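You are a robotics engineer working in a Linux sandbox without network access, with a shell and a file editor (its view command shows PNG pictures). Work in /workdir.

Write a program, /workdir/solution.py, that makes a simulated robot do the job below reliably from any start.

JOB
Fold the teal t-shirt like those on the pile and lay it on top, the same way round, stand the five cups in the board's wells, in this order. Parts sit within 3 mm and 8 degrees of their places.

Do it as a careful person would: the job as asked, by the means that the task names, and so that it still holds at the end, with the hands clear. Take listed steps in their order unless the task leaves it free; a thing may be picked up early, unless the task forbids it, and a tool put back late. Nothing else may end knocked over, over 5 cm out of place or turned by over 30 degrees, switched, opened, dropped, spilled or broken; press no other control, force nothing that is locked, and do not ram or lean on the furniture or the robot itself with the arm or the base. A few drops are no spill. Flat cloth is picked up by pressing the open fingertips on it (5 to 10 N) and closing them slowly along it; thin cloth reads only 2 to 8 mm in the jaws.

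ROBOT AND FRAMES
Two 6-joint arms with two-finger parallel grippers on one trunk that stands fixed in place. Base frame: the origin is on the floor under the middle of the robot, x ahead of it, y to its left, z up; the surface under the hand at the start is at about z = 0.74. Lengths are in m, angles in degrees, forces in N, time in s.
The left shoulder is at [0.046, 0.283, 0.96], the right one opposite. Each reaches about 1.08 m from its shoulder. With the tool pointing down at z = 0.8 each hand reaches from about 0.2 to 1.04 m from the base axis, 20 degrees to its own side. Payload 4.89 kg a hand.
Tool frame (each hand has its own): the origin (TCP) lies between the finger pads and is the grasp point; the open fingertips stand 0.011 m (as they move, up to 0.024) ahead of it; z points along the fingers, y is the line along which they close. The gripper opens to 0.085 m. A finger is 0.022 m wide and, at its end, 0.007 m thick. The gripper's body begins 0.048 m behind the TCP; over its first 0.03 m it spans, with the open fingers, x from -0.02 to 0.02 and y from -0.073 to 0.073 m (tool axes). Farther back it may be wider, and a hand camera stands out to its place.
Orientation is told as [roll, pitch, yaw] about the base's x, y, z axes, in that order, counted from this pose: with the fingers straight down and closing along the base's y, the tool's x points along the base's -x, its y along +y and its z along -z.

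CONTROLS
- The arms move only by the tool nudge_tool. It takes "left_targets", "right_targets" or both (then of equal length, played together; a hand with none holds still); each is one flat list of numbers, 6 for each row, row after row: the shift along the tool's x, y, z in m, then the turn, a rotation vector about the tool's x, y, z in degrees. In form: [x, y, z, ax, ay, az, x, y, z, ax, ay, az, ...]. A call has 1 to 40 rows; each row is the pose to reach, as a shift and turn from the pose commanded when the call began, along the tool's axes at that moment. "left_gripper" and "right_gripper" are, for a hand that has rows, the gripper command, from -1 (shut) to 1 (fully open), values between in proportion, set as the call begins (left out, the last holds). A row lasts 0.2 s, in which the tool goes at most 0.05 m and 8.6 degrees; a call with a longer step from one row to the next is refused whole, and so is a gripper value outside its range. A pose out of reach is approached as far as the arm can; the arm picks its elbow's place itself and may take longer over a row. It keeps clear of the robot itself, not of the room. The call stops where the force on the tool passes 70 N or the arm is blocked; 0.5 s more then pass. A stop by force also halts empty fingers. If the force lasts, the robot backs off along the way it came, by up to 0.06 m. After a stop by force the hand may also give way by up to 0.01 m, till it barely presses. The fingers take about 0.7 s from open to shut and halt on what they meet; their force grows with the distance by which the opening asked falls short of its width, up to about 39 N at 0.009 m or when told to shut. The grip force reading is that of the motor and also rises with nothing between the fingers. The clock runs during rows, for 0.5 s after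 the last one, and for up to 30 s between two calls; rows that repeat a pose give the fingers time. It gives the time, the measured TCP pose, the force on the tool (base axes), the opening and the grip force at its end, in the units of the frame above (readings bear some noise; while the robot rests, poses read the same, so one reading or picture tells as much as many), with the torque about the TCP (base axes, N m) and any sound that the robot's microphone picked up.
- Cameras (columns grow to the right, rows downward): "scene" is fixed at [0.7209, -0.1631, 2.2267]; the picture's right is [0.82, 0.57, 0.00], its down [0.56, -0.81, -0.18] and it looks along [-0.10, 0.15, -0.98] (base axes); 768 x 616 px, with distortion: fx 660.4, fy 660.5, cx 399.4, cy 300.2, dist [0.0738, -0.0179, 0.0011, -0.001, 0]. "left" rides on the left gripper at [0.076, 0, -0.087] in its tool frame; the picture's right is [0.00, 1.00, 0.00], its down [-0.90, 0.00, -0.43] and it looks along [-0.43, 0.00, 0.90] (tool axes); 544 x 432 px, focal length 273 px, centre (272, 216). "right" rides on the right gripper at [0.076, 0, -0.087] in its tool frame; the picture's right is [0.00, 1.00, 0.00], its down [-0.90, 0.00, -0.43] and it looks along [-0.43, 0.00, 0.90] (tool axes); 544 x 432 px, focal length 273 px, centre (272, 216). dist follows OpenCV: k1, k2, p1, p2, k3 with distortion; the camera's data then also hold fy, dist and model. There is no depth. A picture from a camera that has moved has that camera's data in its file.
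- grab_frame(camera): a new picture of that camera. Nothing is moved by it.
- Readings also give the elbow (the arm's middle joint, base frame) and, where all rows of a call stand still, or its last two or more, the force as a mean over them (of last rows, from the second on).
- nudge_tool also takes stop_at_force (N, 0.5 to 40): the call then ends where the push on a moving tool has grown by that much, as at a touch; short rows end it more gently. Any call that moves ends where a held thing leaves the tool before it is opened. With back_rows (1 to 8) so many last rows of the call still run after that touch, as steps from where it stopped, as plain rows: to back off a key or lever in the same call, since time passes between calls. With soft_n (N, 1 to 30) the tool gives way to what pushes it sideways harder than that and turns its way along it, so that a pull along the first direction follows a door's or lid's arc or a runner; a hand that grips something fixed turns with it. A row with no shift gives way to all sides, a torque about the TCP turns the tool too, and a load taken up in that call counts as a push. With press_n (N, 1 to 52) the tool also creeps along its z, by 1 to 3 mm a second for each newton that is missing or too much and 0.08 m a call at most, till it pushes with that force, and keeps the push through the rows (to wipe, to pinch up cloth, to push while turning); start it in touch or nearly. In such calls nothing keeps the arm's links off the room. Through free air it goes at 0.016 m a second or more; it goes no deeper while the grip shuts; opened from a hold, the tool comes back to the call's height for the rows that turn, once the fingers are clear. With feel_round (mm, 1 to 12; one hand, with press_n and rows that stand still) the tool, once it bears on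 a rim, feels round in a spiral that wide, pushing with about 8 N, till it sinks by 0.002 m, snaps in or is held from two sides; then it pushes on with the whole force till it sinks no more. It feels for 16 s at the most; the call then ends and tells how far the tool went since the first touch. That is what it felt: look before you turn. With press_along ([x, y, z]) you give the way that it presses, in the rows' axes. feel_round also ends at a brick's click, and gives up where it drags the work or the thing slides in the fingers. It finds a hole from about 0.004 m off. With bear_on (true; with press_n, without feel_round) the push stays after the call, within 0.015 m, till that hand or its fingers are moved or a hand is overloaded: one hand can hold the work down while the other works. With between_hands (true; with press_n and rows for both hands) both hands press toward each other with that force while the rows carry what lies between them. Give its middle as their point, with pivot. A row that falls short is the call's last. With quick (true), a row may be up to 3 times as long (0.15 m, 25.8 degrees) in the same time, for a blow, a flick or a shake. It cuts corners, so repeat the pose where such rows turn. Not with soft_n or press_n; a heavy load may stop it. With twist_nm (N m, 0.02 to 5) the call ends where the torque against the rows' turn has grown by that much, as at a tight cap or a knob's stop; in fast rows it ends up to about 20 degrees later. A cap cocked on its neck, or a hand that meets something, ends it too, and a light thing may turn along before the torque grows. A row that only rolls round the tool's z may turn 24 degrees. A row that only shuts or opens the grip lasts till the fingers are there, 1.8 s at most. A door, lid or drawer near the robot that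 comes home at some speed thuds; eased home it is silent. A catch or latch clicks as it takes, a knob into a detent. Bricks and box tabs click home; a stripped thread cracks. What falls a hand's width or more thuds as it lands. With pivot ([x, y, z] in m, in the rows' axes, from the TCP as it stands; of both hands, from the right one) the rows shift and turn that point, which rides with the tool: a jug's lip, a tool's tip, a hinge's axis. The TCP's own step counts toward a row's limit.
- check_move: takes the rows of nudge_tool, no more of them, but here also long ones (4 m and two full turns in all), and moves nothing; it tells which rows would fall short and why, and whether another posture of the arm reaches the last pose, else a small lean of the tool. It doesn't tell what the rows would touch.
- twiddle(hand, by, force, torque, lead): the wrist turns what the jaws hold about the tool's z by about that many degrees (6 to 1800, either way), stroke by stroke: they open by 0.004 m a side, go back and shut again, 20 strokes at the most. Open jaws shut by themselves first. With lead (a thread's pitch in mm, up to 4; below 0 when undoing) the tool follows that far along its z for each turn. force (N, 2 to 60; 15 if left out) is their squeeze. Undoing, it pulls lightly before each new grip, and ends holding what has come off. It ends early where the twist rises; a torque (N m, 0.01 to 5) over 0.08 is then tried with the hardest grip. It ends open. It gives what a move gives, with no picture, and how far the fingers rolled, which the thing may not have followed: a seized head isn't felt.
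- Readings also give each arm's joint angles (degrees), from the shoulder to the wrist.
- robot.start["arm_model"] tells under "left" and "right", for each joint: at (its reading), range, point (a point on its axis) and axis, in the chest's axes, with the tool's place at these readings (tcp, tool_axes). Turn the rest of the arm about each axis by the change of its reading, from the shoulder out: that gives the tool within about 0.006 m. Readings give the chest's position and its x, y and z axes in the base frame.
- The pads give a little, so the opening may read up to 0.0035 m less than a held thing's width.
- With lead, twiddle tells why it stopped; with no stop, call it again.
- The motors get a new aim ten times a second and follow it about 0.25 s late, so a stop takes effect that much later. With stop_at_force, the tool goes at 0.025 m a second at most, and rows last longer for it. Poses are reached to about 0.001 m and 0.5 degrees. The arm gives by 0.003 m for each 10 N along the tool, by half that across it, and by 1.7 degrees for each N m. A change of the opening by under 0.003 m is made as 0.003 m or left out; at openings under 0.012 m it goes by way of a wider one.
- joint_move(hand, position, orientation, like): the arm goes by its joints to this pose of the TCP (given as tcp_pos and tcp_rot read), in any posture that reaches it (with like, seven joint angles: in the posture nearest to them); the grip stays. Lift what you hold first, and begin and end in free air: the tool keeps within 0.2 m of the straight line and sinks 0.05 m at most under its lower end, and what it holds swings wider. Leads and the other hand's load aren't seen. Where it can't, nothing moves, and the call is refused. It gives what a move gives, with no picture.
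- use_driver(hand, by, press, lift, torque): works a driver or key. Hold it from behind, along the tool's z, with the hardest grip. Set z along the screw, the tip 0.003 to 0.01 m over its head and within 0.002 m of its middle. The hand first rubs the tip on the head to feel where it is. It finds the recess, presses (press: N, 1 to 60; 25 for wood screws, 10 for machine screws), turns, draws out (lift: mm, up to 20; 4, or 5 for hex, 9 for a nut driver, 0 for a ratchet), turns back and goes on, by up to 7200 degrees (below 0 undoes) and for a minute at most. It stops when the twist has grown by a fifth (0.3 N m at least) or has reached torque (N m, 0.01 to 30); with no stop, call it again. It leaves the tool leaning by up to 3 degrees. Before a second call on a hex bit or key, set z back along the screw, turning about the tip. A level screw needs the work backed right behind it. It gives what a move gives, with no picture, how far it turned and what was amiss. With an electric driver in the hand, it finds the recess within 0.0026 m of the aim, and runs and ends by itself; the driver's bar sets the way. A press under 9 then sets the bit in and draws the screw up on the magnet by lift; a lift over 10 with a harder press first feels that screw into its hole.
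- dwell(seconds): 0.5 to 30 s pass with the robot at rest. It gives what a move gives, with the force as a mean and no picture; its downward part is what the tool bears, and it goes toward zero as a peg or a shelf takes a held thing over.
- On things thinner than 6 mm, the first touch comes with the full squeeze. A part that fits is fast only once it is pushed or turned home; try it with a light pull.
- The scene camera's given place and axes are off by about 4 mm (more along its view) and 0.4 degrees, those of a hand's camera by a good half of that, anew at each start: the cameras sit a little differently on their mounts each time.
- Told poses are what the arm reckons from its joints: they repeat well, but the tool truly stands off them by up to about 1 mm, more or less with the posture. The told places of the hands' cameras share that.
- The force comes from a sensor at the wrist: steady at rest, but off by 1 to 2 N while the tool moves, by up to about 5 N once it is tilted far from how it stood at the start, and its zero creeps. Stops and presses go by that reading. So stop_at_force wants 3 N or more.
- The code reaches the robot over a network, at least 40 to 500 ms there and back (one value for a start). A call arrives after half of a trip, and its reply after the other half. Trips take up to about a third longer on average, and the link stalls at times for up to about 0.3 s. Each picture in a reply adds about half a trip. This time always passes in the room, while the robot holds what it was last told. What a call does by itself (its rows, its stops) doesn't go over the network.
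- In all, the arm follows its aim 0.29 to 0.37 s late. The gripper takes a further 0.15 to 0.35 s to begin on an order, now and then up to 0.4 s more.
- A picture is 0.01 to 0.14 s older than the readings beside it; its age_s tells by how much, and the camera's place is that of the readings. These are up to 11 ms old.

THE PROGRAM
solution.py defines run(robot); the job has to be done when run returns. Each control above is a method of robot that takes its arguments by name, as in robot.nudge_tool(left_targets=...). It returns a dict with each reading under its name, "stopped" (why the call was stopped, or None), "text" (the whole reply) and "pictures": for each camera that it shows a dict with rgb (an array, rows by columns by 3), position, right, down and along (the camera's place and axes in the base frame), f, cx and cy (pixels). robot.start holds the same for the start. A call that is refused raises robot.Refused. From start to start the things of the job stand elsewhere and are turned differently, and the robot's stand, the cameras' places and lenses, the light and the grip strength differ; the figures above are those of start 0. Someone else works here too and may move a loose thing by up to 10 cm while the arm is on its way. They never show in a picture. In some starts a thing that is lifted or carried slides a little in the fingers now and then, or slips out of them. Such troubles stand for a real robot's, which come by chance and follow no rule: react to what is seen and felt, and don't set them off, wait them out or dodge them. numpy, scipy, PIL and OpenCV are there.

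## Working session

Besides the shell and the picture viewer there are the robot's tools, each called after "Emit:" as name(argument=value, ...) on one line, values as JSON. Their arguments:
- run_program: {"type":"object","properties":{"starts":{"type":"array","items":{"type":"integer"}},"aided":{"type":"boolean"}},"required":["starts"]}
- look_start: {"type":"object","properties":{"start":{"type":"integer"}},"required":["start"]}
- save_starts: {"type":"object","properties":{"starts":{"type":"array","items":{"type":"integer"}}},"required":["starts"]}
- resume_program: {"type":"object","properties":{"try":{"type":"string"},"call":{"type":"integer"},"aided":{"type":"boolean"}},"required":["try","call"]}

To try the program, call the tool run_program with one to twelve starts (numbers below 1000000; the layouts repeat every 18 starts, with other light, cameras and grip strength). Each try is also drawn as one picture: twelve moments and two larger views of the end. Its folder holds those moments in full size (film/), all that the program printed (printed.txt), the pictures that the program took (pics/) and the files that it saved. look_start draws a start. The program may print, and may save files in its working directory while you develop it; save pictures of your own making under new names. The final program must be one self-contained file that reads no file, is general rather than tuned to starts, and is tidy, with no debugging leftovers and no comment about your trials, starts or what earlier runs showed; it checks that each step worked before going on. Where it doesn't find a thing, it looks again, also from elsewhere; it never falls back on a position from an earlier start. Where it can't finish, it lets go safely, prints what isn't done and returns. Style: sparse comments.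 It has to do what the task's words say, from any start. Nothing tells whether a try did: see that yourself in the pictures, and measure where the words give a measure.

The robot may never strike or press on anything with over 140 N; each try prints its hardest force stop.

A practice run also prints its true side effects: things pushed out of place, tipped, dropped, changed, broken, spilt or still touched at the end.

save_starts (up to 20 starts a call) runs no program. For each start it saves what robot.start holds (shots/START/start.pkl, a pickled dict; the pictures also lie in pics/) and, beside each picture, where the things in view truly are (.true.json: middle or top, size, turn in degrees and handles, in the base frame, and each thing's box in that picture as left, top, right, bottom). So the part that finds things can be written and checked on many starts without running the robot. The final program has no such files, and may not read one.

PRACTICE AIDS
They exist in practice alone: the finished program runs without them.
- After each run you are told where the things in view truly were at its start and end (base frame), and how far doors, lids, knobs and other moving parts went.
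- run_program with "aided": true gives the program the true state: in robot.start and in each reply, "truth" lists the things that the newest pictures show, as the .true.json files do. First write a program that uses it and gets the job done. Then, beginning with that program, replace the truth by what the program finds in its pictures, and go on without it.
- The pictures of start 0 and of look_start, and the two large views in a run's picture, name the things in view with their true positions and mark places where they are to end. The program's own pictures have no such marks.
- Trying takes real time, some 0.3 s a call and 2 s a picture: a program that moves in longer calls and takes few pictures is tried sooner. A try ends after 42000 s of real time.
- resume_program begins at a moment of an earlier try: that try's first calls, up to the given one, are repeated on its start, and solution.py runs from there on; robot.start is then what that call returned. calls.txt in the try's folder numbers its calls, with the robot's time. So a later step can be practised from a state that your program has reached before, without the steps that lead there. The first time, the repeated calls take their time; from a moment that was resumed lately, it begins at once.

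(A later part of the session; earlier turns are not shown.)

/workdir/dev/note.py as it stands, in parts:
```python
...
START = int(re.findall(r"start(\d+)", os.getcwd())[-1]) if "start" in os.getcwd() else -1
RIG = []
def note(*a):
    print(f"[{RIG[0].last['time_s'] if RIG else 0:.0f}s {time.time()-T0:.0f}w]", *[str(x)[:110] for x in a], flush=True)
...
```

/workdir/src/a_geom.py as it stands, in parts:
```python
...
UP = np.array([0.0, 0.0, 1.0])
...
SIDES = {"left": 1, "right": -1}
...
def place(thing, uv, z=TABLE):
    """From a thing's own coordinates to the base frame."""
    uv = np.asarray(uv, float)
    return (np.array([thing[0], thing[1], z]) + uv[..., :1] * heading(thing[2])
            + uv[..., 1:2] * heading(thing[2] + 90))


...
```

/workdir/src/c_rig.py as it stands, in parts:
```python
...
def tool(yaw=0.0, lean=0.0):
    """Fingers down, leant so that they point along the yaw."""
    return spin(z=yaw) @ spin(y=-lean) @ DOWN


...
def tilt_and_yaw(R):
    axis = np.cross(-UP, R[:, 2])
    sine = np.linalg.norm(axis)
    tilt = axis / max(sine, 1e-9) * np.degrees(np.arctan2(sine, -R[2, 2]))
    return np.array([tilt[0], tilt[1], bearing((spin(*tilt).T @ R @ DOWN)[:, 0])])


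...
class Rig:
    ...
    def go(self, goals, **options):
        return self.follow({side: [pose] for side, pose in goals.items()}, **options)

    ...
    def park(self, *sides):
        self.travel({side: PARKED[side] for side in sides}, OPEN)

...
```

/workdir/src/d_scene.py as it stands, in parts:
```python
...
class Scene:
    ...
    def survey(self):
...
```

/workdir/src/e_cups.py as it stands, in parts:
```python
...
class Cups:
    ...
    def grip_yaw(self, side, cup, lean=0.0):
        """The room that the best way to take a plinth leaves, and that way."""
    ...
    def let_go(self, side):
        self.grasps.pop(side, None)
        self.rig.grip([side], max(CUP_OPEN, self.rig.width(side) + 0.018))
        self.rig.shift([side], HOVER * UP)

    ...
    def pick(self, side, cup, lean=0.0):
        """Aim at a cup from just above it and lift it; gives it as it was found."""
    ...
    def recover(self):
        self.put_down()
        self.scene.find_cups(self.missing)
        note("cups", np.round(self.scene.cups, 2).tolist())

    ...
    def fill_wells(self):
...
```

```bash
cd /workdir && cat src/f_cloth.py; for f in dev/note.py dev/t_cloth.py dev/t_cups.py dev/var.py mks.sh; do echo "## $f"; cat $f; done
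```

```text
# The shirt

SIDE_LINE, SIDE_TAPER = 0.078, 0.004
SLEEVE_INSET, SLEEVE_RUN, SLEEVE_SLANT, SLEEVE_WIPE = 0.024, 0.1, 20, 0.045
SIDE_OPEN, END_OPEN, EDGE_OPEN = 0.028, 0.028, 0.038
END_GRIP, END_HEIGHT, END_WIPE = 0.02, 0.015, 0.04
SHOULDER_U, SIDE_WIPE = 0.08, 0.04
PUSH_LEAN, STROKE, HEM_LIMIT, NECK_LIMIT = 10, 0.065, 0.88, 0.53
HALF_LONGER, CARRY_GRIP, END_V = 0.042, 0.045, 0.06
HEM_GRIPS = [(0.405, 20, 0), (0.405, 26, 10), (0.405, 32, 10), (0.395, 36, 15), (0.38, 40, 20), (0.36, 44, 25)]
TORSO, RIGHT_HALF = [0, 1, 2, 6, 7, 8, 12, 13, 14], [0, 1, 7, 8, 12, 13, 14]
LIFT = [(0.024, 0.05, 16), (0.064, 0.13, 16), (0.124, 0.21, 25), (0.144, 0.295, 35)]
LAY = [(0.12, 0.26, 55), (0.19, 0.245, 70), (0.19, 0.2, 70), (0.17, 0.16, 66), (0.12, 0.11, 57), (0.06, 0.055, 50),
       (0.03, 0.03, 45), (0.012, 0.016, 45)]


def crosswise(side, yaw, pitch, lean):
    """A hand that closes along the yaw, points inward by lean and ahead by pitch."""
    return spin(z=yaw) @ spin(y=-pitch) @ tool(-90 * SIDES[side], lean)


def arc(start, end, height, turned, count=10):
    """The poses that carry a fingertip over an arch; start is (tip, tool axes)."""
    tip, R = start
    return [at_tip(tip + (end - tip) * (1 - np.cos(np.pi * t)) / 2 + height * np.sin(np.pi * t) * UP,
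                   blend(start, (tip, turned), t)[1]) for t in np.linspace(0, 1, count + 1)[1:]]


def side_line(u):
    return SIDE_LINE + SIDE_TAPER * u


def carrying(frame, z, steps):
    """Both hands' poses on the fold's edge, for steps of (distance along the frame, height, pitch)."""
    paths = {side: [] for side in SIDES}
    for (u, up, pitch), (side, m) in itertools.product(steps, SIDES.items()):
        R = crosswise(side, frame[2], pitch, 30)
        paths[side].append((place(frame, (u, m * (CARRY_GRIP + 0.004)), z + up) - TIP * R[:, 2], R))
    return paths


def laying(pile):
    return carrying((*place(pile, (-PILE_HALF[0], 0))[:2], pile[2]), PILE_TOP, LAY)


def swung(pile, way, turn):
    """The pile after it has gone so far to its left along a bend."""
    return np.array([*(place(pile, (0, 0)) + way * heading(pile[2] + 90 + turn / 2))[:2], pile[2] + turn])


def pushing(pile, way, turn, lean):
    """The right hand's poses and opening that swing the pile with both fingertips on its side."""
    side = "right" if way > 0 else "left"
    stations = [(0, 0.02)] + [(t, 0) for t in np.linspace(0, 1, 9)] + [(1, 0.02)]
    for pitch, width in ((0, 0.06), (6, 0.06), (12, 0.055), (16, 0.045), (20, 0.038), (23, 0.033)):
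        poses = []
        for t, gap in stations:
            there = swung(pile, t * way, t * turn)
            R = crosswise(side, there[2] + 3 * SIDES[side], pitch, lean)
            uv = 0.003 + 0.0005 * pitch + 0.008 * np.radians(turn) / way, SIDES[side] * (PILE_HALF[1] + 0.011 + gap)
            poses.append(at_tip(place(there, uv, TABLE + 0.002 + (width / 2 + 0.007) * abs(R[2, 1])), R))
        if reaches("right", poses):
            return poses, width
    return None


def plan_push(pile):
    """The shortest swing (way, turn) that brings the pile's far end within both hands' reach."""
    for way, bend in itertools.product(np.arange(0, 0.28, 0.01), (0, 60, 110, 160, 210, -60)):
        if all(reaches(side, path) for side, path in laying(swung(pile, way, bend * way)).items()):
            if not way:
                return 0, 0
            way, turn = way + 0.01, bend * (way + 0.01)
            if pushing(pile, way, turn, 0) and pushing(swung(pile, way, turn), -way, -turn, PUSH_LEAN):
                return way, turn
    raise Trouble("the pile is out of reach")


def plan_return(pile, home):
    def miss(swing):
        there = swung(pile, *swing)
        return np.hypot(apart(there, home), wrap(there[2] - home[2]) / 600)
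    return min(((way, bend * way) for way in np.arange(-0.3, 0.1, 0.004) for bend in range(-210, 211, 30)), key=miss)


class Shirt:
    def __init__(self, rig, scene, cups):
        self.rig, self.scene, self.cups = rig, scene, cups
        self.frame, self.view = scene.shirt, None

    def look(self, u, distance, z):
        """The points that the shirt covers, seen from above the given place on its axis."""
        spot, pile = place(self.frame, (u, 0)), self.scene.pile
        self.view = self.rig.look_at("left", spot, distance, self.frame[2])
        self.view.hide("teal", [place(pile, box(*np.add(PILE_HALF, 0.004)), h) for h in (TABLE, PILE_TOP)])
        self.scene.cloth = cloth_points(self.view, spot, z)
        return self.scene.cloth

    def make_room(self, paths, width):
        poses = [pose for path in paths.values() for pose in path]
        self.cups.clear_away(lambda cup, margin: room(poses, width, cup) < 0.004 + margin)

    def holds(self, sides):
        return all(self.rig.width(side) > 0.001 for side in sides)

    def press(self, grips, width):
        """Set the open fingertips on the cloth at each (tip, tool axes); gives the options that keep the push."""
        rig = self.rig
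        poses = {side: at_tip(*grip) for side, grip in grips.items()}
        self.make_room({side: [pose] for side, pose in poses.items()}, width)
        if rig.travel(PARKED | {side: moved(pose, 0.075 * UP) for side, pose in poses.items()}, width):
            return None
        changes = [change(self.view, rig.look(side), "teal", tip) for side, (tip, _) in grips.items()]
        zero = np.array([rig.force(side)[2] for side in grips])
        if max(changes) > 0.25 or rig.go({side: moved(pose, 0.009 * UP) for side, pose in poses.items()}):
            note("change", np.round(changes, 2), rig.last["stopped"])
            return None
        push = dict(press_n=7.5 + zero.mean(), press_along=unit(sum(-R[2] for _, R in grips.values())).tolist())
        rig.go(poses, **push)
        for _ in range(3):
            if min([rig.force(side)[2] for side in grips] - zero) > 5:
                break
            rig.shift(grips, np.zeros(3), hold=2, **push)
        return push

    def pinch(self, grips, width):
        push = self.press(grips, width)
        if push:
            self.rig.shift(grips, np.zeros(3), grip=0, **push)
            if self.holds(grips):
                return True
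            note("MISSED", [self.rig.width(side) for side in grips], [round(float(self.rig.force(side)[2]), 1) for side in grips])
            self.rig.shift(grips, 0.003 * UP, grip=width + 0.01, hold=1)
        return False

    def release(self, wipes, width):
        """Open the fingers a little and draw each hand off the cloth."""
        self.rig.grip(wipes, width)
        self.rig.go({side: moved(self.rig.aim[side], wipe) for side, wipe in wipes.items()}, step=0.012)

    def swing(self, m, uv, run, yaws, lean, slant=0):
        """The grip, the arch's end, its height and the turned tool that fold a point inward."""
        ahead = spin(z=self.frame[2] + m * slant)
        tip = place(self.frame, (uv[0], m * uv[1]), TABLE + 0.002)
        turned = ahead @ tool(m * yaws[1], lean)
        return (tip, ahead @ tool(m * yaws[0], lean)), tip + ahead @ (0, -m * run, 0.012), 0.35 * run + 0.003, turned

    def sleeve_swing(self, m, points):
        uv = local(self.frame, points) * (1, m)
        out = heading(90 + SLEEVE_SLANT)[:2]
        tip = max(uv[uv[:, 0] < 0.3], key=lambda p: p @ out)
        if tip[1] < 0.215 or tip[0] > 0.15:
            return {}
        grip = tip - SLEEVE_INSET * heading(105)[:2]
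        return {list(SIDES)[m < 0]: self.swing(m, grip, SLEEVE_RUN, (0, 0), 0, SLEEVE_SLANT)}

    def side_swings(self, m, points):
        """What each hand has to fold in on one side: the hem for the near arm, the shoulder for the other."""
        hem_hand, shoulder_hand = list(SIDES)[::m]
        uv = local(self.frame, points) * (1, m)

        def edge(u):
            return np.max(uv[np.abs(uv[:, 0] - u) < 0.01, 1], initial=0)

        def over(u, v, *tilt):
            return self.swing(m, (u, v - 0.017), 2 * (v - side_line(u)) - 0.066, *tilt)

        swings = {}
        if edge(SHOULDER_U) > side_line(SHOULDER_U) + 0.04:
            swings[shoulder_hand] = over(SHOULDER_U, edge(SHOULDER_U), (10, -10), 35)
        if edge(0.38) > side_line(0.38) + 0.04:
            for u, lean, yaw in HEM_GRIPS:
                swings[hem_hand] = over(u, edge(0.38), (0, -yaw), lean)
                grip, end, _, turned = swings[hem_hand]
                if reaches(hem_hand, [moved(at_tip(*grip), 0.075 * UP), at_tip(end - (0, SIDE_WIPE * m, 0), turned)]):
                    break
        return swings

    def tow(self):
        """How far to draw the shirt to the left, to leave room for the fingers and for the pile."""
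        scene = self.scene
        pushed = swung(scene.pile, *plan_push(scene.pile))
        far = min(0.45, HEM_LIMIT + 0.02 - self.frame[0])
        for tow in np.arange(0, 0.12, 0.005):
            hem = place(self.frame, [(u, tow - 0.1665) for u in (0.3, 0.36, 0.42)])
            package = place(self.frame, [(far - u, tow - 0.095) for u in (0, 0.04, 0.08, 0.12)])
            sleeve = place(self.frame, SHIRT[5:8] + (0, tow + 0.012))
            roomy = outside(scene.pile, PILE_HALF, hem).min() > 0.025 and outside(pushed, PILE_HALF, package).min() > 0.025
            if roomy or scene.board is not None and outside(scene.board, BOARD_HALF, sleeve).min() < 0.015:
                break
        return tow

    def locate(self, sides):
        points = self.look(0.22, 0.58, TABLE + 0.004)
        frame, score = fit_outline([self.view], "teal", SHIRT, self.frame, TABLE + 0.002, sides)
        note("f", round(score, 2), top_z())
        if score > 0.5:
            self.frame = frame
        return points

    def draw_near(self):
        """Slide a shirt that lies far out toward the robot, to bring its hem within easy reach."""
        way = np.clip(self.frame[0] - NECK_LIMIT, 0, 0.05) * heading(self.frame[2])
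        if np.linalg.norm(way) > 0.02:
            self.locate(TORSO)
            push = self.press({side: (place(self.frame, (0.05, 0.1 * m), TABLE + 0.002), crosswise(side, self.frame[2], 0, 0))
                               for side, m in SIDES.items()}, 0.02)
            if push and not self.rig.shift(SIDES, -way, step=0.008, hold=1, **push):
                self.frame = self.frame - way

    def turn_over(self, swings, wipe, tow=0.0):
        rig, left = self.rig, heading(self.frame[2] + 90)
        if self.pinch({side: swing[0] for side, swing in swings.items()}, SIDE_OPEN):
            if tow > 0.005:
                rig.shift(swings, 0.006 * UP + tow * left, step=0.012)
            rig.follow({side: [moved(pose, tow * left) for pose in arc(*swing)] for side, swing in swings.items()})
            if not self.holds(swings) or rig.last["stopped"]: note("LOST", [rig.width(side) for side in swings], rig.last["stopped"])
            self.frame = self.frame + tow * left
            self.release({side: wipe * heading(bearing(end - tip)) for side, ((tip, _), end, *_) in swings.items()}, 0.02)

    def fold_sides(self):
        self.draw_near()
        points = self.locate(TORSO)
        for plan, m, wipe, sides in ((self.sleeve_swing, 1, SLEEVE_WIPE, TORSO), (self.sleeve_swing, -1, SLEEVE_WIPE, TORSO),
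                                     (self.side_swings, 1, SIDE_WIPE, RIGHT_HALF), (self.side_swings, -1, SIDE_WIPE, [0, 1, 7, 13, 14])):
            for attempt in itertools.count():
                swings = plan(m, points)
                if not swings:
                    break
                if attempt == 3:
                    raise Trouble("the shirt's sides are not folded in")
                self.turn_over(swings, wipe, self.tow() if m > 0 and len(swings) == 2 else 0)
                points = self.locate(sides)
        return points

    def fold_in_half(self, points):
        rig = self.rig
        for _ in range(4):
            self.frame, length, width = squared(points, self.frame)
            note("strip", np.round(self.frame, 3), round(length, 3), round(width, 3), top_z())
            if length < 0.3:
                return
            ahead = heading(self.frame[2])
            tow = max(0, place(self.frame, (length, 0))[0] - HEM_LIMIT) * ahead
            grips = {side: (place(self.frame, (END_GRIP, END_V * m), TABLE + 0.004), crosswise(side, self.frame[2], 0, 20))
                     for side, m in SIDES.items()}
            if self.pinch(grips, END_OPEN):
                rig.shift(grips, 0.012 * UP - tow, step=0.025)
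                run = (length + HALF_LONGER - 2 * END_GRIP - END_OPEN / 2) * ahead + END_HEIGHT * UP
                rig.follow({side: arc((tip - tow, R), tip - tow + run, 0.13, R, 14) for side, (tip, R) in grips.items()})
                note("halved", [rig.width(side) for side in grips], rig.last["stopped"])
                self.frame = self.frame - tow
                self.release({side: END_WIPE * ahead for side in grips}, 0.022)
            points = self.look(0.26, 0.5, TABLE + 0.008)
        raise Trouble("the shirt is not folded in half")

    def lay_on_pile(self):
        rig, scene = self.rig, self.scene
        lay = laying(scene.pile)
        self.make_room(lay, 0.022)
        for _ in range(3):
            self.frame, length, width = squared(self.look(0.05, 0.4, TABLE + 0.012), self.frame)
            note("package", np.round(self.frame, 3), round(length, 3), round(width, 3))
            if length > 0.29 or width > 0.24:
                raise Trouble("the folded shirt has come apart")
            grips = {side: (place(self.frame, (EDGE_OPEN / 2 - 0.005, m * CARRY_GRIP), TABLE + 0.011),
                            crosswise(side, self.frame[2], 16, 30)) for side, m in SIDES.items()}
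            if self.pinch(grips, EDGE_OPEN):
                break
        else:
            raise Trouble("the folded shirt could not be picked up")
        stopped = (rig.follow(carrying(self.frame, TABLE + 0.002, LIFT))
                   or rig.follow({side: path[:3] for side, path in lay.items()})
                   or rig.follow({side: path[3:] for side, path in lay.items()}, step=0.03))
        held = self.holds(SIDES)
        note("laid", [rig.width(side) for side in SIDES], stopped)
        self.release({side: 0.015 * UP - 0.035 * heading(scene.pile[2]) for side in SIDES}, 0.022)
        if stopped or not held:
            raise Trouble("the shirt was lost on its way to the pile")

    def push_pile(self, way, turn, lean):
        """Push the pile one short stroke along a swing."""
        rig, pile = self.rig, self.scene.pile
        share = 1 / np.ceil(abs(way) / STROKE)
        plan = pushing(pile, share * way, share * turn, lean)
        if plan is None:
            raise Trouble("the pile cannot be pushed")
        poses, width = plan
        sweep = [swung(pile, t * way, t * turn) for t in np.linspace(0, 1, 9)]
        self.cups.clear_away(lambda cup, margin: min(outside(there, PILE_HALF, cup) for there in sweep) < 0.035 + margin
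                             or room(poses, width, cup) < 0.004 + margin)
        rig.travel(PARKED | {"right": raised("right", poses[0], poses[0][0][2] + 0.08)}, width)
        if not rig.follow({"right": [moved(poses[0], 0.03 * UP), poses[0]]}, step=0.005, stop_at_force=6):
            rig.follow({"right": poses[1:]}, step=0.005, stop_at_force=25)
        self.scene.pile = swung(pile, share * way, share * turn)
        note("push", round(way, 3), round(turn), width, rig.last["stopped"], np.round(self.scene.pile, 3))

    def fetch_pile(self):
        for _ in range(8):
            way, turn = plan_push(self.scene.pile)
            if not way:
                return
            self.push_pile(way, turn, 0)
            self.scene.find_pile()
            note("pile", np.round(self.scene.pile, 3))
        raise Trouble("the pile is out of reach")

    def return_pile(self, home):
        for _ in range(7):
            way, turn = plan_return(self.scene.pile, home)
            if abs(way) < 0.018:
                break
            self.push_pile(way, turn, PUSH_LEAN)
            self.scene.find_pile(PILE_TOP + 0.015)
            note("pile", np.round(self.scene.pile, 3))
        if apart(self.scene.pile, home) > 0.045:
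            raise Trouble("the pile is not back in its place")

    def fold(self):
        self.fold_in_half(self.fold_sides())
        self.scene.find_pile()
        home = self.scene.pile
        try:
            self.fetch_pile()
            self.lay_on_pile()
            self.scene.cloth = np.zeros((0, 3))
        finally:
            self.return_pile(home)
## dev/note.py


import os, time, re
T0 = time.time()
START = int(re.findall(r"start(\d+)", os.getcwd())[-1]) if "start" in os.getcwd() else -1
RIG = []
def note(*a):
    print(f"[{RIG[0].last['time_s'] if RIG else 0:.0f}s {time.time()-T0:.0f}w]", *[str(x)[:110] for x in a], flush=True)
def truth_of(reply, name):
    return [t for t in reply.get("truth", []) if t["name"] == name]
TRUTH = []
def top_z():
    return TRUTH[-1] if TRUTH else None
def spy(robot):
    grab = robot.grab_frame
    class R:
        def __getattr__(s, k): return getattr(robot, k)
        def grab_frame(s, **k):
            r = grab(**k)
            TRUTH.extend(t.get("top_z") for t in truth_of(r, "teal t-shirt"))
            return r
    return R()
## dev/t_cloth.py
VARIANTS = {}
STOP_AFTER = "all"
def run(robot):
    robot = spy(robot)
    rig = Rig(robot); RIG.append(rig)
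    scene = Scene(rig)
    scene.survey()
    scene.middle = place(scene.shirt, (0.1, 0))
    globals().update(VARIANTS.get(START, {}))
    note(VARIANTS.get(START))
    cups = Cups(rig, scene)
    shirt = Shirt(rig, scene, cups)
    try:
        if STOP_AFTER == "sides":
            shirt.fold_sides(); return
        if STOP_AFTER == "half":
            shirt.fold_in_half(shirt.fold_sides()); return
        shirt.fold()
    except Trouble as t:
        note("TROUBLE", t)
    rig.look_at("right", scene.pile, 0.36, scene.pile[2])
    p = scene.pile
    rig.travel({"right": (place(p, (0, -0.24), 0.85), tool(p[2] + 90, 35))})
    robot.grab_frame(camera="right"); print(top_z())
## dev/t_cups.py

TOPPLE = {}
def run(robot):
    rig = Rig(robot); RIG.append(rig)
    scene = Scene(rig)
    scene.survey()
    cups = Cups(rig, scene)
    # the flat shirt stays: hand over in front of its hem is impossible, so use the strip beside it
    scene.middle = scene.shirt[:2] + (0.3, -0.0)
    try:
        if START in TOPPLE:
            c = max(scene.cups, key=lambda c: cups.grip_yaw("right", c))
            cups.pick("right", c); rig.go({"right": (rig.aim["right"][0] + 0.01 * UP, tool(tilt_and_yaw(rig.aim["right"][1])[2], 40))})
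            cups.let_go("right"); cups.recover()
        cups.fill_wells()
    except Trouble as t:
        note("TROUBLE", t)
## dev/var.py
for s in (93, 94): VARIANTS[s] = dict(SLEEVES_FIRST=False)
for s in (95, 103): VARIANTS[s] = dict(SLEEVES_FIRST=False, TIP_ARCH=0.45, TIP_YAW=20, TIP_WIPE=0.055)
## mks.sh
#!/bin/bash
cd /workdir; cat src/[a-f]_*.py "$@" > solution.py; python3 -m py_compile solution.py && echo built
```

```bash
cd /workdir && cat > dev/t_cups.py <<'EOF'

TOPPLE = {}
def run(robot):
    rig = Rig(robot); RIG.append(rig)
    scene = Scene(rig)
    scene.survey()
    cups = Cups(rig, scene)
    scene.middle = scene.shirt[:2] + (-0.015, 0.17)
    free = scene.free_spot
    scene.cloth = np.repeat(place(scene.shirt, [(u, v) for u in np.arange(0.07, 0.44, 0.02) for v in np.arange(-0.15, 0.151, 0.02)]), 40, 0)
    scene.free_spot = lambda wish, cup, allowed: wish if wish is scene.middle else free(wish, cup, allowed)
    try:
        if START in TOPPLE:
            c = max(scene.cups, key=lambda c: cups.grip_yaw("right", c))
            cups.pick("right", c); rig.go({"right": (rig.aim["right"][0] + 0.01 * UP, tool(tilt_and_yaw(rig.aim["right"][1])[2], 40))})
            cups.let_go("right"); cups.recover()
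        cups.fill_wells()
    except Trouble as t:
        note("TROUBLE", t)
    rig.park(*SIDES)
EOF
echo > dev/var.py; ./mks.sh dev/note.py dev/t_cups.py
```

```text
built
```

Emit:
run_program(starts=[5,37,39,40], aided=true)

```text
start 5: the program ran to its end; ended at 582 s after 397 calls; force stops 0; side effects: none; picture: runs/025_start5/film.png
truly, at the start (base frame, m): teal t-shirt middle [0.684, 0.05, 0.742], its own corners (two of the hem, then the upper outer ends) [[0.916, 0.216, 0.742], [0.915, -0.117, 0.742], [0.569, -0.203, 0.743], [0.569, 0.302, 0.743]], the middle of its top edge [0.481, 0.05, 0.742], 100% lying open; prize board middle [0.749, 0.432, 0.75], turned -172.0 degrees; prize cup middle [0.672, -0.459, 0.771], turned -148.0 degrees; prize cup middle [0.494, -0.184, 0.771], turned -74.0 degrees; prize cup middle [0.643, -0.239, 0.771], turned 59.0 degrees; prize cup middle [0.578, -0.373, 0.771], turned -13.0 degrees; prize cup middle [0.55, -0.438, 0.771], turned 40.0 degrees
truly, at the end (base frame, m): teal t-shirt middle [0.684, 0.05, 0.742], its own corners (two of the hem, then the upper outer ends) [[0.916, 0.216, 0.742], [0.915, -0.117, 0.742], [0.569, -0.203, 0.743], [0.569, 0.302, 0.743]], the middle of its top edge [0.481, 0.05, 0.742], 100% lying open; prize board middle [0.877, 0.42, 0.75], turned 149.0 degrees; prize cup middle [0.83, 0.44, 0.771], turned 111.0 degrees; prize cup middle [0.822, 0.332, 0.785], turned 59.0 degrees; prize cup middle [0.849, 0.376, 0.785], turned -122.0 degrees; prize cup middle [0.578, -0.373, 0.771], turned -13.0 degrees; prize cup middle [0.55, -0.438, 0.771], turned 40.0 degrees
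2] [0.57, 0.59]
[325s 351w] a cup is no longer where it was 0.048 0.048 None
[331s 361w] cups [[0.58, -0.37, 77.9, 0.0], [0.55, -0.44, 39.26, 0.0], [0.83, 0.44, 22.9, 0.0]]
[337s 366w] board [0, 1, 2] [0.5, 0.53]
[346s 373w] a cup is no longer where it was 0.048 0.048 None
[352s 384w] cups [[0.58, -0.37, 76.24, 0.0], [0.55, -0.44, 39.45, 0.0], [0.83, 0.44, 20.97, 0.0]]
[359s 389w] board [0, 1, 2] [0.55, 0.49]
[367s 397w] a cup is no longer where it was 0.048 0.048 None
[374s 408w] cups [[0.58, -0.37, 77.27, 0.0], [0.55, -0.44, 39.43, 0.0], [0.83, 0.44, 22.07, 0.0]]
[381s 414w] board [0, 1, 2] [0.44, 0.41]
[390s 422w] a cup is no longer where it was 0.048 0.048 None
[396s 433w] cups [[0.58, -0.37, 76.69, 0.0], [0.55, -0.44, 39.41, 0.0], [0.83, 0.44, 22.63, 0.0]]
[403s 439w] board [0, 1, 2] [0.51, 0.52]
[412s 447w] a cup is no longer where it was 0.048 0.048 None
[418s 459w] cups [[0.58, -0.37, 76.36, 0.0], [0.55, -0.44, 39.05, 0.0], [0.83, 0.44, 21.5, 0.0]]
[425s 465w] board [0, 1, 2] [0.49, 0.47]
[434s 473w] a cup is no longer where it was 0.048 0.048 None
[440s 485w] cups [[0.58, -0.37, 76.94, 0.0], [0.55, -0.44, 39.01, 0.0], [0.83, 0.44, 21.96, 0.0], [0.58, -0.34, 257.14, 1.0]]
[448s 490w] board [0, 1, 2] [0.52, 0.4]
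[456s 498w] a cup is no longer where it was 0.048 0.048 None
[462s 509w] cups [[0.58, -0.37, 75.97, 0.0], [0.55, -0.44, 36.72, 0.0], [0.83, 0.44, 20.74, 0.0]]
[470s 515w] board [0, 1, 2] [0.49, 0.53]
[478s 523w] a cup is no longer where it was 0.048 0.048 None
[484s 534w] cups [[0.58, -0.37, 78.32, 0.0], [0.55, -0.44, 37.74, 0.0], [0.83, 0.44, 22.29, 0.0]]
[492s 540w] board [0, 1, 2] [0.43, 0.39]
[500s 548w] a cup is no longer where it was 0.048 0.048 None
[508s 560w] cups [[0.58, -0.37, 76.78, 0.0], [0.55, -0.44, 39.12, 0.0], [0.83, 0.44, 22.99, 0.0], [0.58, -0.34, 258.28, 1.0]]
[515s 565w] board [0, 1, 2] [0.57, 0.59]
[524s 573w] a cup is no longer where it was 0.048 0.048 None
[530s 584w] cups [[0.58, -0.37, 78.01, 0.0], [0.55, -0.44, 38.39, 0.0], [0.83, 0.44, 23.21, 0.0]]
[537s 589w] board [0, 1, 2] [0.59, 0.56]
[545s 597w] a cup is no longer where it was 0.048 0.048 None
[552s 608w] cups [[0.58, -0.37, 76.56, 0.0], [0.55, -0.44, 38.58, 0.0], [0.83, 0.44, 21.23, 0.0]]
[559s 614w] board [0, 1, 2] [0.45, 0.5]
[568s 623w] a cup is no longer where it was 0.048 0.048 None
[574s 634w] cups [[0.58, -0.37, 76.53, 0.0], [0.55, -0.44, 38.94, 0.0], [0.83, 0.44, 23.32, 0.0], [0.58, -0.34, 257.23, 1.0]]
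[574s 634w] TROUBLE not every well holds a cup

start 37: the program ran to its end; ended at 520 s after 395 calls; force stops 0; side effects: none; picture: runs/025_start37/film.png
truly, at the start (base frame, m): teal t-shirt middle [0.684, 0.0, 0.742], its own corners (two of the hem, then the upper outer ends) [[0.916, 0.166, 0.742], [0.915, -0.167, 0.742], [0.569, -0.253, 0.743], [0.569, 0.252, 0.743]], the middle of its top edge [0.481, 0.0, 0.742], 100% lying open; prize board middle [0.714, 0.39, 0.75], turned -142.0 degrees; prize cup middle [0.494, -0.275, 0.771], turned -141.0 degrees; prize cup middle [0.628, -0.385, 0.771], turned 145.0 degrees; prize cup middle [0.54, -0.357, 0.771], turned -99.0 degrees; prize cup middle [0.583, -0.543, 0.771], turned -109.0 degrees; prize cup middle [0.547, -0.48, 0.771], turned -103.0 degrees; folded teal t-shirt middle [0.807, -0.363, 0.771], turned -77.0 degrees; folded teal t-shirt middle [0.803, -0.37, 0.75], turned -79.0 degrees
truly, at the end (base frame, m): teal t-shirt middle [0.684, 0.0, 0.742], its own corners (two of the hem, then the upper outer ends) [[0.915, 0.166, 0.742], [0.915, -0.167, 0.742], [0.569, -0.253, 0.743], [0.574, 0.248, 0.742]], the middle of its top edge [0.482, 0.0, 0.742], 100% lying open; prize board middle [0.761, 0.447, 0.75], turned -111.0 degrees; prize cup middle [0.494, -0.275, 0.771], turned -141.0 degrees; prize cup middle [0.628, -0.385, 0.771], turned 145.0 degrees; prize cup middle [0.838, 0.369, 0.771], turned -125.0 degrees; prize cup middle [0.583, -0.543, 0.771], turned -109.0 degrees; prize cup middle [0.547, -0.48, 0.771], turned -103.0 degrees; folded teal t-shirt middle [0.807, -0.363, 0.771], turned -77.0 degrees; folded teal t-shirt middle [0.803, -0.37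, 0.75], turned -79.0 degrees
, 70.65, 0.0], [
[354s 409w] board [0, 1, 2, 3, 4] []
[365s 419w] the fingers met something on the way to a cup 0.0485 0.0485 stopped in row 13 (left hand): the force on the tool changed by as much as was asked; the commanded pose now l
[370s 429w] cups [[0.63, -0.38, 54.72, 0.0], [0.49, -0.28, 40.37, 0.0], [0.55, -0.48, 77.87, 0.0], [0.58, -0.54, 71.66, 0.0], [
[377s 435w] board [0, 1, 2, 3, 4] []
[388s 445w] the fingers met something on the way to a cup 0.0485 0.0485 stopped in row 13 (left hand): the force on the tool changed by as much as was asked; the commanded pose now l
[393s 455w] cups [[0.63, -0.38, 55.65, 0.0], [0.49, -0.28, 40.09, 0.0], [0.55, -0.48, -12.53, 0.0], [0.58, -0.54, 71.0, 0.0], [
[400s 461w] board [0, 1, 2, 3, 4] []
[414s 473w] the fingers met something on the way to a cup 0.0485 0.0485 stopped in row 13 (left hand): the force on the tool changed by as much as was asked; the commanded pose now l
[418s 483w] cups [[0.63, -0.38, 55.55, 0.0], [0.49, -0.28, 40.54, 0.0], [0.55, -0.48, 77.46, 0.0], [0.58, -0.54, 72.9, 0.0], [0
[425s 489w] board [0, 1, 2, 3, 4] []
[437s 498w] the fingers met something on the way to a cup 0.0485 0.0485 stopped in row 13 (left hand): the force on the tool changed by as much as was asked; the commanded pose now l
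[442s 509w] cups [[0.63, -0.38, 55.08, 0.0], [0.49, -0.28, 38.81, 0.0], [0.55, -0.48, 76.97, 0.0], [0.84, 0.37, 46.78, 0.0], [0
[449s 515w] board [0, 1, 2, 3, 4] []
[461s 525w] the fingers met something on the way to a cup 0.0485 0.0485 stopped in row 13 (left hand): the force on the tool changed by as much as was asked; the commanded pose now l
[465s 536w] cups [[0.63, -0.38, 54.76, 0.0], [0.49, -0.28, 39.18, 0.0], [0.55, -0.48, 77.03, 0.0], [0.58, -0.54, 70.92, 0.0], [
[473s 542w] board [0, 1, 2, 3, 4] []
[484s 553w] the fingers met something on the way to a cup 0.0485 0.0485 stopped in row 13 (left hand): the force on the tool changed by as much as was asked; the commanded pose now l
[489s 563w] cups [[0.63, -0.38, 55.61, 0.0], [0.49, -0.28, 38.11, 0.0], [0.55, -0.48, 77.46, 0.0], [0.58, -0.54, 72.09, 0.0], [
[496s 569w] board [0, 1, 2, 3, 4] []
[508s 580w] the fingers met something on the way to a cup 0.0485 0.0485 stopped in row 13 (left hand): the force on the tool changed by as much as was asked; the commanded pose now l
[514s 590w] cups [[0.63, -0.38, 54.4, 0.0], [0.49, -0.28, 42.58, 0.0], [0.55, -0.48, 77.16, 0.0], [0.84, 0.37, 49.98, 0.0], [0.
[514s 590w] TROUBLE not every well holds a cup

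start 39: the program ran to its end; ended at 458 s after 305 calls; force stops 0; side effects: none; picture: runs/025_start39/film.png
truly, at the start (base frame, m): teal t-shirt middle [0.734, 0.05, 0.742], its own corners (two of the hem, then the upper outer ends) [[0.966, 0.216, 0.742], [0.965, -0.117, 0.742], [0.619, -0.203, 0.743], [0.619, 0.302, 0.743]], the middle of its top edge [0.531, 0.05, 0.742], 100% lying open; prize board middle [0.67, 0.46, 0.75], turned -150.0 degrees; prize cup middle [0.523, -0.281, 0.771], turned -171.0 degrees; prize cup middle [0.642, -0.251, 0.771], turned -22.0 degrees; prize cup middle [0.58, -0.388, 0.771], turned 98.0 degrees; prize cup middle [0.588, -0.26, 0.771], turned -173.0 degrees; prize cup middle [0.615, -0.503, 0.771], turned 32.0 degrees; folded teal t-shirt middle [0.817, -0.274, 0.771], turned -89.0 degrees; folded teal t-shirt middle [0.812, -0.28, 0.75], turned -92.0 degrees
truly, at the end (base frame, m): teal t-shirt middle [0.733, 0.053, 0.742], its own corners (two of the hem, then the upper outer ends) [[0.966, 0.216, 0.742], [0.961, -0.118, 0.742], [0.61, -0.192, 0.742], [0.618, 0.302, 0.743]], the middle of its top edge [0.535, 0.061, 0.742], 100% lying open; prize board middle [0.67, 0.46, 0.75], turned -150.0 degrees; prize cup middle [0.695, 0.415, 0.785], turned 120.0 degrees; prize cup middle [0.644, 0.505, 0.785], turned -150.0 degrees; prize cup middle [0.669, 0.46, 0.785], turned -60.0 degrees; prize cup middle [0.722, 0.37, 0.785], turned 30.0 degrees; prize cup middle [0.618, 0.551, 0.785], turned -150.0 degrees
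[11s 19w] board [0, 1, 2, 3, 4] []
[56s 66w] slid 0.0301 0.0301 32 10
[56s 66w] a cup slid in the fingers 0.0301 0.0481 None
[74s 88w] cups [[0.58, -0.39, 6.07, 0.0], [0.79, 0.42, 29.55, 0.0], [0.52, -0.28, 9.06, 0.0], [0.64, -0.25, 68.94, 0.0], [0.6
[80s 93w] board [0, 1, 2, 3, 4] []
[105s 120w] tap 4 False 0.0 -0.4 (0.0301, 12)
[110s 126w] board [0, 1, 2, 3] [0.48]
[160s 176w] tap 3 False 0.0 -0.8 (0.0301, 11)
[166s 183w] board [0, 1, 2] [0.44, 0.42]
[218s 260w] tap 2 False 0.0 -0.3 (0.0301, 12)
[218s 260w] slid 0.0301 0.0301 12 15
[218s 260w] a cup slid in the fingers 0.0301 0.0481 None
[235s 283w] cups [[0.64, -0.25, 70.11, 0.0], [0.62, -0.5, 32.67, 0.0], [0.73, 0.52, 29.71, 0.0]]
[242s 288w] board [0, 1, 2] [0.5, 0.46]
[266s 311w] tap 2 False 0.0 -0.7 (0.0301, 16)
[272s 317w] board [0, 1] [0.37, 0.46, 0.54]
[297s 341w] slid 0.0301 0.0301 10 14
[297s 341w] a cup slid in the fingers 0.0301 0.0481 None
[314s 363w] cups [[0.62, -0.5, 30.73, 0.0], [0.71, 0.55, 28.32, 0.0]]
[321s 369w] board [0, 1] [0.5, 0.51, 0.61]
[346s 392w] tap 1 False 0.0 -0.2 (0.0301, 13)
[352s 398w] board [0] [0.24, 0.38, 0.58, 0.6]
[402s 448w] slid 0.0301 0.0301 8 12
[402s 448w] a cup slid in the fingers 0.0301 0.0481 None
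[418s 469w] cups [[0.7, 0.58, 30.15, 0.0]]
[425s 474w] board [0] [0.27, 0.48, 0.6, 0.63]
[449s 499w] tap 0 False 0.0 -0.1 (0.0301, 12)
[455s 505w] board [] [0.62, 0.32, 0.42, 0.2, 0.28]

start 40: the program ran to its end; ended at 389 s after 271 calls; force stops 0; side effects: none; picture: runs/025_start40/film.png
truly, at the start (base frame, m): teal t-shirt middle [0.684, 0.15, 0.742], its own corners (two of the hem, then the upper outer ends) [[0.916, 0.316, 0.742], [0.915, -0.017, 0.742], [0.569, -0.103, 0.743], [0.569, 0.402, 0.743]], the middle of its top edge [0.481, 0.15, 0.742], 100% lying open; prize board middle [0.753, 0.46, 0.75], turned -82.0 degrees; prize cup middle [0.516, -0.112, 0.771], turned -128.0 degrees; prize cup middle [0.579, -0.151, 0.771], turned -104.0 degrees; prize cup middle [0.476, -0.253, 0.771], turned 55.0 degrees; prize cup middle [0.527, -0.358, 0.771], turned -125.0 degrees; prize cup middle [0.468, -0.182, 0.771], turned 82.0 degrees; folded teal t-shirt middle [0.803, -0.157, 0.771], turned -90.0 degrees; folded teal t-shirt middle [0.797, -0.163, 0.75], turned -93.0 degrees
truly, at the end (base frame, m): teal t-shirt middle [0.684, 0.15, 0.742], its own corners (two of the hem, then the upper outer ends) [[0.916, 0.316, 0.742], [0.915, -0.017, 0.742], [0.569, -0.103, 0.743], [0.569, 0.402, 0.743]], the middle of its top edge [0.481, 0.15, 0.742], 100% lying open; prize board middle [0.753, 0.46, 0.75], turned -82.0 degrees; prize cup middle [0.804, 0.468, 0.785], turned -81.0 degrees; prize cup middle [0.856, 0.474, 0.785], turned -82.0 degrees; prize cup middle [0.701, 0.452, 0.785], turned 98.0 degrees; prize cup middle [0.65, 0.447, 0.785], turned -82.0 degrees; prize cup middle [0.753, 0.46, 0.785], turned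 9.0 degrees
[12s 19w] board [0, 1, 2, 3, 4] []
[40s 46w] tap 4 False 0.0 0.0 (0.03, 21)
[46s 52w] board [0, 1, 2, 3] [0.7]
[69s 76w] slid 0.03 0.03 30 20
[69s 76w] a cup slid in the fingers 0.03 0.0483 None
[85s 95w] cups [[0.47, -0.18, -9.43, 0.0], [0.48, -0.25, 55.79, 0.0], [0.81, 0.55, 7.85, 0.0], [0.53, -0.36, 51.85, 0.0]]
[90s 100w] board [0, 1, 2, 3] [0.7]
[113s 123w] tap 3 False 0.0 -0.1 (0.03, 20)
[119s 129w] board [0, 1, 2] [0.58, 0.7]
[142s 154w] slid 0.03 0.03 21 15
[142s 154w] a cup slid in the fingers 0.03 0.0483 None
[158s 174w] cups [[0.7, 0.54, 7.17, 0.0], [0.48, -0.25, 54.0, 0.0], [0.53, -0.36, 50.76, 0.0]]
[164s 179w] board [0, 1, 2] [0.58, 0.69]
[186s 201w] tap 2 False 0.0 -0.3 (0.03, 20)
[192s 208w] board [0, 1] [0.49, 0.55, 0.69]
[239s 259w] slid 0.03 0.03 17 20
[239s 259w] a cup slid in the fingers 0.03 0.0479 None
[254s 280w] cups [[0.7, 0.54, 7.06, 0.0], [0.53, -0.36, 51.67, 0.0]]
[260s 285w] board [0, 1] [0.42, 0.51, 0.7]
[284s 306w] tap 1 False 0.0 -0.4 (0.03, 19)
[289s 313w] board [0] [0.52, 0.4, 0.55, 0.7]
[338s 360w] slid 0.03 0.03 19 22
[338s 360w] a cup slid in the fingers 0.03 0.0479 None
[354s 379w] cups [[0.61, 0.52, 9.23, 0.0]]
[359s 383w] board [0] [0.52, 0.53, 0.64, 0.7]
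[381s 405w] tap 0 False 0.0 -0.5 (0.03, 19)
[386s 411w] board [] [0.47, 0.59, 0.56, 0.66, 0.76]
```

```bash
cd /workdir; head -40 runs/025_start5/printed.txt | cut -c1-200; echo; head -30 runs/025_start37/printed.txt | cut -c1-200
```

```text
[12s 19w] board [0, 1, 2, 3, 4] []
[36s 42w] slid 0.0301 0.0301 33 13
[36s 42w] a cup slid in the fingers 0.0301 0.0483 None
[53s 65w] cups [[0.58, -0.37, 77.74, 0.0], [0.55, -0.44, 39.73, 0.0], [0.64, -0.24, 59.91, 0.0], [0.67, -0.46, 29.57, 0.0], [
[61s 71w] board [0, 1, 2, 3, 4] []
[88s 97w] tap 4 False 0.0 0.0 (0.0301, 18)
[95s 106w] board [0, 1, 2, 3] [0.7]
[119s 130w] slid 0.0301 0.0301 15 18
[119s 130w] a cup slid in the fingers 0.0301 0.0483 None
[137s 152w] cups [[0.58, -0.37, 76.68, 0.0], [0.67, 0.38, 6.84, 0.0], [0.55, -0.44, 37.64, 0.0], [0.67, -0.46, 29.84, 0.0]]
[143s 158w] board [0, 1, 2, 3] [0.75]
[170s 184w] tap 3 False 0.0 -0.2 (0.0301, 17)
[176s 191w] board [0, 1, 2] [0.71, 0.72]
[227s 244w] slid 0.0301 0.0285 36 0
[227s 244w] a cup slid in the fingers 0.0285 0.048 None
[239s 262w] cups [[0.58, -0.37, 75.66, 0.0], [0.55, -0.44, 39.87, 0.0], [0.83, 0.44, 22.06, 0.0], [0.83, 0.33, 65.92, 0.0]]
[250s 271w] board [0, 1, 2] [0.63, 0.6]
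[258s 279w] a cup is no longer where it was 0.048 0.048 None
[265s 290w] cups [[0.58, -0.37, 75.33, 0.0], [0.55, -0.44, 38.27, 0.0], [0.83, 0.44, 23.36, 0.0]]
[272s 296w] board [0, 1, 2] [0.64, 0.54]
[281s 304w] a cup is no longer where it was 0.048 0.048 None
[287s 314w] cups [[0.58, -0.37, 76.67, 0.0], [0.55, -0.44, 38.28, 0.0], [0.83, 0.44, 21.88, 0.0]]
[294s 320w] board [0, 1, 2] [0.61, 0.59]
[303s 327w] a cup is no longer where it was 0.048 0.048 None
[310s 338w] cups [[0.58, -0.37, 77.65, 0.0], [0.55, -0.44, 37.64, 0.0], [0.83, 0.44, 24.36, 0.0], [0.58, -0.34, 257.21, 1.0]]
[316s 343w] board [0, 1, 2] [0.57, 0.59]
[325s 351w] a cup is no longer where it was 0.048 0.048 None
[331s 361w] cups [[0.58, -0.37, 77.9, 0.0], [0.55, -0.44, 39.26, 0.0], [0.83, 0.44, 22.9, 0.0]]
[337s 366w] board [0, 1, 2] [0.5, 0.53]
[346s 373w] a cup is no longer where it was 0.048 0.048 None
[352s 384w] cups [[0.58, -0.37, 76.24, 0.0], [0.55, -0.44, 39.45, 0.0], [0.83, 0.44, 20.97, 0.0]]
[359s 389w] board [0, 1, 2] [0.55, 0.49]
[367s 397w] a cup is no longer where it was 0.048 0.048 None
[374s 408w] cups [[0.58, -0.37, 77.27, 0.0], [0.55, -0.44, 39.43, 0.0], [0.83, 0.44, 22.07, 0.0]]
[381s 414w] board [0, 1, 2] [0.44, 0.41]
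[390s 422w] a cup is no longer where it was 0.048 0.048 None
[396s 433w] cups [[0.58, -0.37, 76.69, 0.0], [0.55, -0.44, 39.41, 0.0], [0.83, 0.44, 22.63, 0.0]]
[403s 439w] board [0, 1, 2] [0.51, 0.52]
[412s 447w] a cup is no longer where it was 0.048 0.048 None
[418s 459w] cups [[0.58, -0.37, 76.36, 0.0], [0.55, -0.44, 39.05, 0.0], [0.83, 0.44, 21.5, 0.0]]

[12s 18w] board [0, 1, 2, 3, 4] []
[57s 77w] slid 0.03 0.0284 20 0
[57s 77w] a cup slid in the fingers 0.0284 0.0479 None
[67s 92w] cups [[0.63, -0.38, 55.12, 0.0], [0.49, -0.28, 39.28, 0.0], [0.55, -0.48, 76.94, 0.0], [0.58, -0.54, 72.39, 0.0], [
[76s 100w] board [0, 1, 2, 3, 4] []
[87s 110w] the fingers met something on the way to a cup 0.0485 0.0479 stopped in row 13 (left hand): the force on the tool changed by as much as was asked; the commanded pose now l
[92s 120w] cups [[0.63, -0.38, 54.39, 0.0], [0.5, -0.28, 41.51, 0.0], [0.55, -0.48, 77.92, 0.0], [0.58, -0.54, 72.22, 0.0], [0
[98s 126w] board [0, 1, 2, 3, 4] []
[110s 136w] the fingers met something on the way to a cup 0.0485 0.0485 stopped in row 13 (left hand): the force on the tool changed by as much as was asked; the commanded pose now l
[116s 147w] cups [[0.63, -0.38, 54.99, 0.0], [0.49, -0.28, 38.64, 0.0], [0.55, -0.48, 77.54, 0.0], [0.58, -0.54, 71.93, 0.0], [
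[123s 152w] board [0, 1, 2, 3, 4] []
[134s 163w] the fingers met something on the way to a cup 0.0485 0.0485 stopped in row 13 (left hand): the force on the tool changed by as much as was asked; the commanded pose now l
[139s 173w] cups [[0.63, -0.38, 56.28, 0.0], [0.49, -0.28, 41.17, 0.0], [0.55, -0.48, 77.12, 0.0], [0.84, 0.37, 51.49, 0.0], [0
[146s 180w] board [0, 1, 2, 3, 4] []
[158s 190w] the fingers met something on the way to a cup 0.0485 0.0485 stopped in row 13 (left hand): the force on the tool changed by as much as was asked; the commanded pose now l
[162s 200w] cups [[0.63, -0.38, 54.36, 0.0], [0.49, -0.28, 40.76, 0.0], [0.55, -0.48, 77.88, 0.0], [0.84, 0.37, 51.76, 0.0], [0
[170s 206w] board [0, 1, 2, 3, 4] []
[181s 216w] the fingers met something on the way to a cup 0.0485 0.0485 stopped in row 13 (left hand): the force on the tool changed by as much as was asked; the commanded pose now l
[186s 226w] cups [[0.63, -0.38, 55.28, 0.0], [0.49, -0.28, 39.15, 0.0], [0.55, -0.48, 77.33, 0.0], [0.84, 0.37, 53.0, 0.0], [0.
[192s 231w] board [0, 1, 2, 3, 4] []
[204s 242w] the fingers met something on the way to a cup 0.0485 0.0485 stopped in row 13 (left hand): the force on the tool changed by as much as was asked; the commanded pose now l
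[208s 252w] cups [[0.63, -0.38, 56.04, 0.0], [0.5, -0.28, 42.79, 0.0], [0.55, -0.48, 77.0, 0.0], [0.58, -0.54, 73.21, 0.0], [0.
[215s 258w] board [0, 1, 2, 3, 4] []
[227s 268w] the fingers met something on the way to a cup 0.0485 0.0485 stopped in row 13 (left hand): the force on the tool changed by as much as was asked; the commanded pose now l
[231s 278w] cups [[0.63, -0.39, 53.57, 0.0], [0.5, -0.28, 38.97, 0.0], [0.55, -0.48, 77.94, 0.0], [0.84, 0.37, 51.06, 0.0], [0.
[239s 284w] board [0, 1, 2, 3, 4] []
[250s 293w] the fingers met something on the way to a cup 0.0485 0.0485 stopped in row 13 (left hand): the force on the tool changed by as much as was asked; the commanded pose now l
[255s 304w] cups [[0.63, -0.38, 54.84, 0.0], [0.49, -0.28, 42.44, 0.0], [0.55, -0.48, 77.1, 0.0], [0.58, -0.54, 71.77, 0.0], [0
[262s 309w] board [0, 1, 2, 3, 4] []
[273s 319w] the fingers met something on the way to a cup 0.0485 0.0485 stopped in row 13 (left hand): the force on the tool changed by as much as was asked; the commanded pose now l
```

View /workdir/runs/025_start5/film.png

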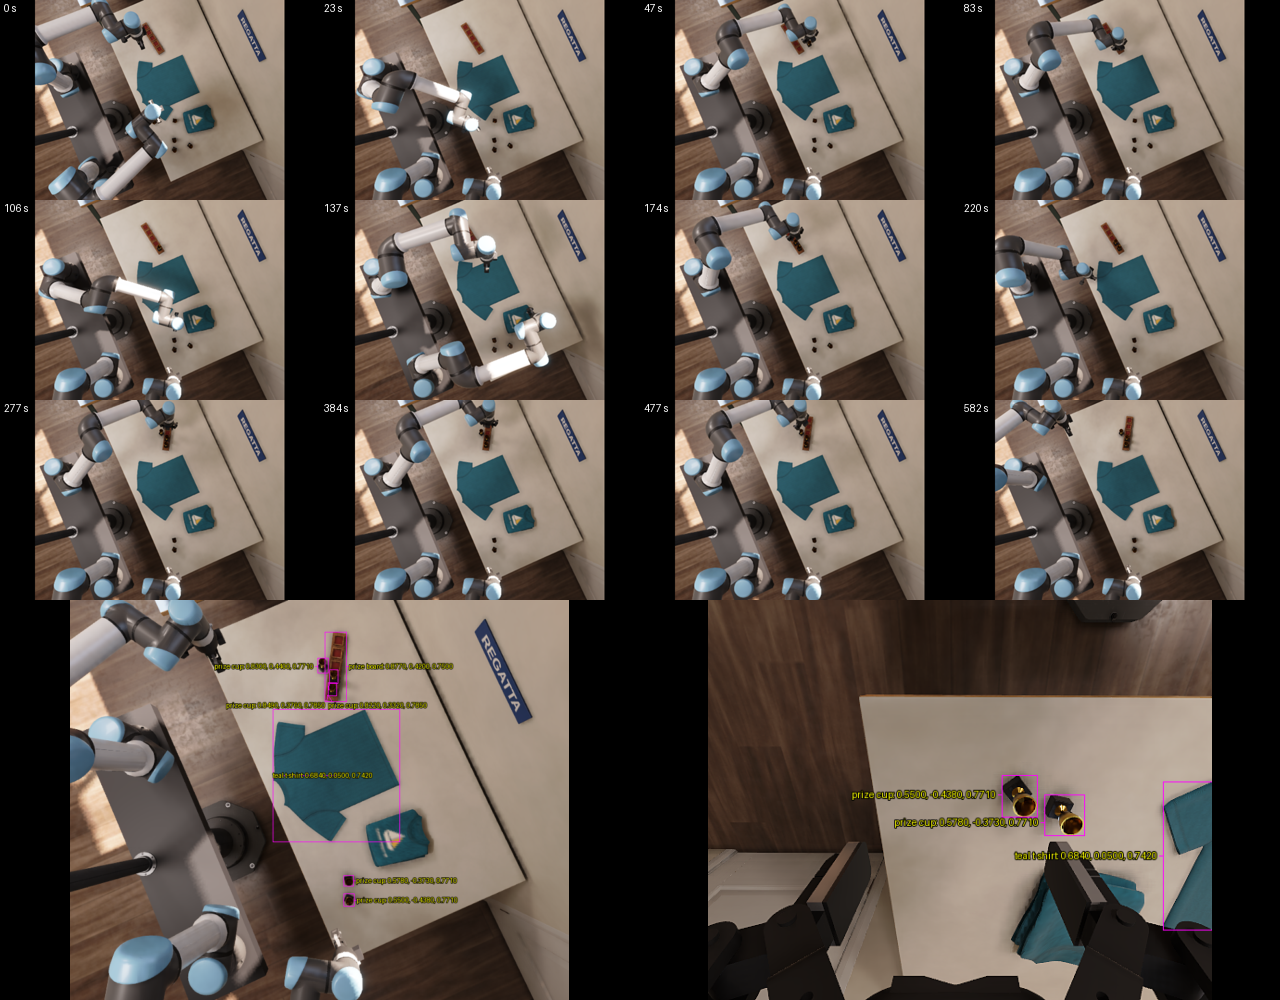

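```bash
cd /workdir && ls runs/025_start5/pics | head -5; ls runs/025_start5/pics | wc -l; grep -n "grab_frame" runs/025_start5/calls.txt | sed -n 1,60p | cut -c1-90 | paste - - - | column -t | cut -c1-220; cat mont.py
```

```text
000_left.json
000_left.png
000_right.json
000_right.png
000_scene.json
312
import sys,cv2,numpy as np,glob
# usage: mont.py out cols height files...
out,cols,h=sys.argv[1],int(sys.argv[2]),int(sys.argv[3])
fs=[]
for a in sys.argv[4:]: fs+=sorted(glob.glob(a))
ims=[]
for f in fs:
    im=cv2.imread(f); im=cv2.resize(im,(int(h*1.255),h),interpolation=cv2.INTER_AREA) if abs(im.shape[1]/im.shape[0]-1.255)<.05 else cv2.resize(im,(int(h*im.shape[1]/im.shape[0]),h),interpolation=cv2.INTER_AREA)
    p=f.split('/'); cv2.putText(im,(p[1].split('_')[-1]+' ' if len(p)>2 else '')+p[-1][:-4],(4,14),0,0.5,(0,255,255),1); ims.append(im)
W=max(i.shape[1] for i in ims)
ims=[np.pad(i,((0,0),(0,W-i.shape[1]),(0,0))) for i in ims]
while len(ims)%cols: ims.append(np.zeros_like(ims[0]))
cv2.imwrite(out,np.vstack([np.hstack(ims[i:i+cols]) for i in range(0,len(ims),cols)]),[1,90])bash: column: command not found
```

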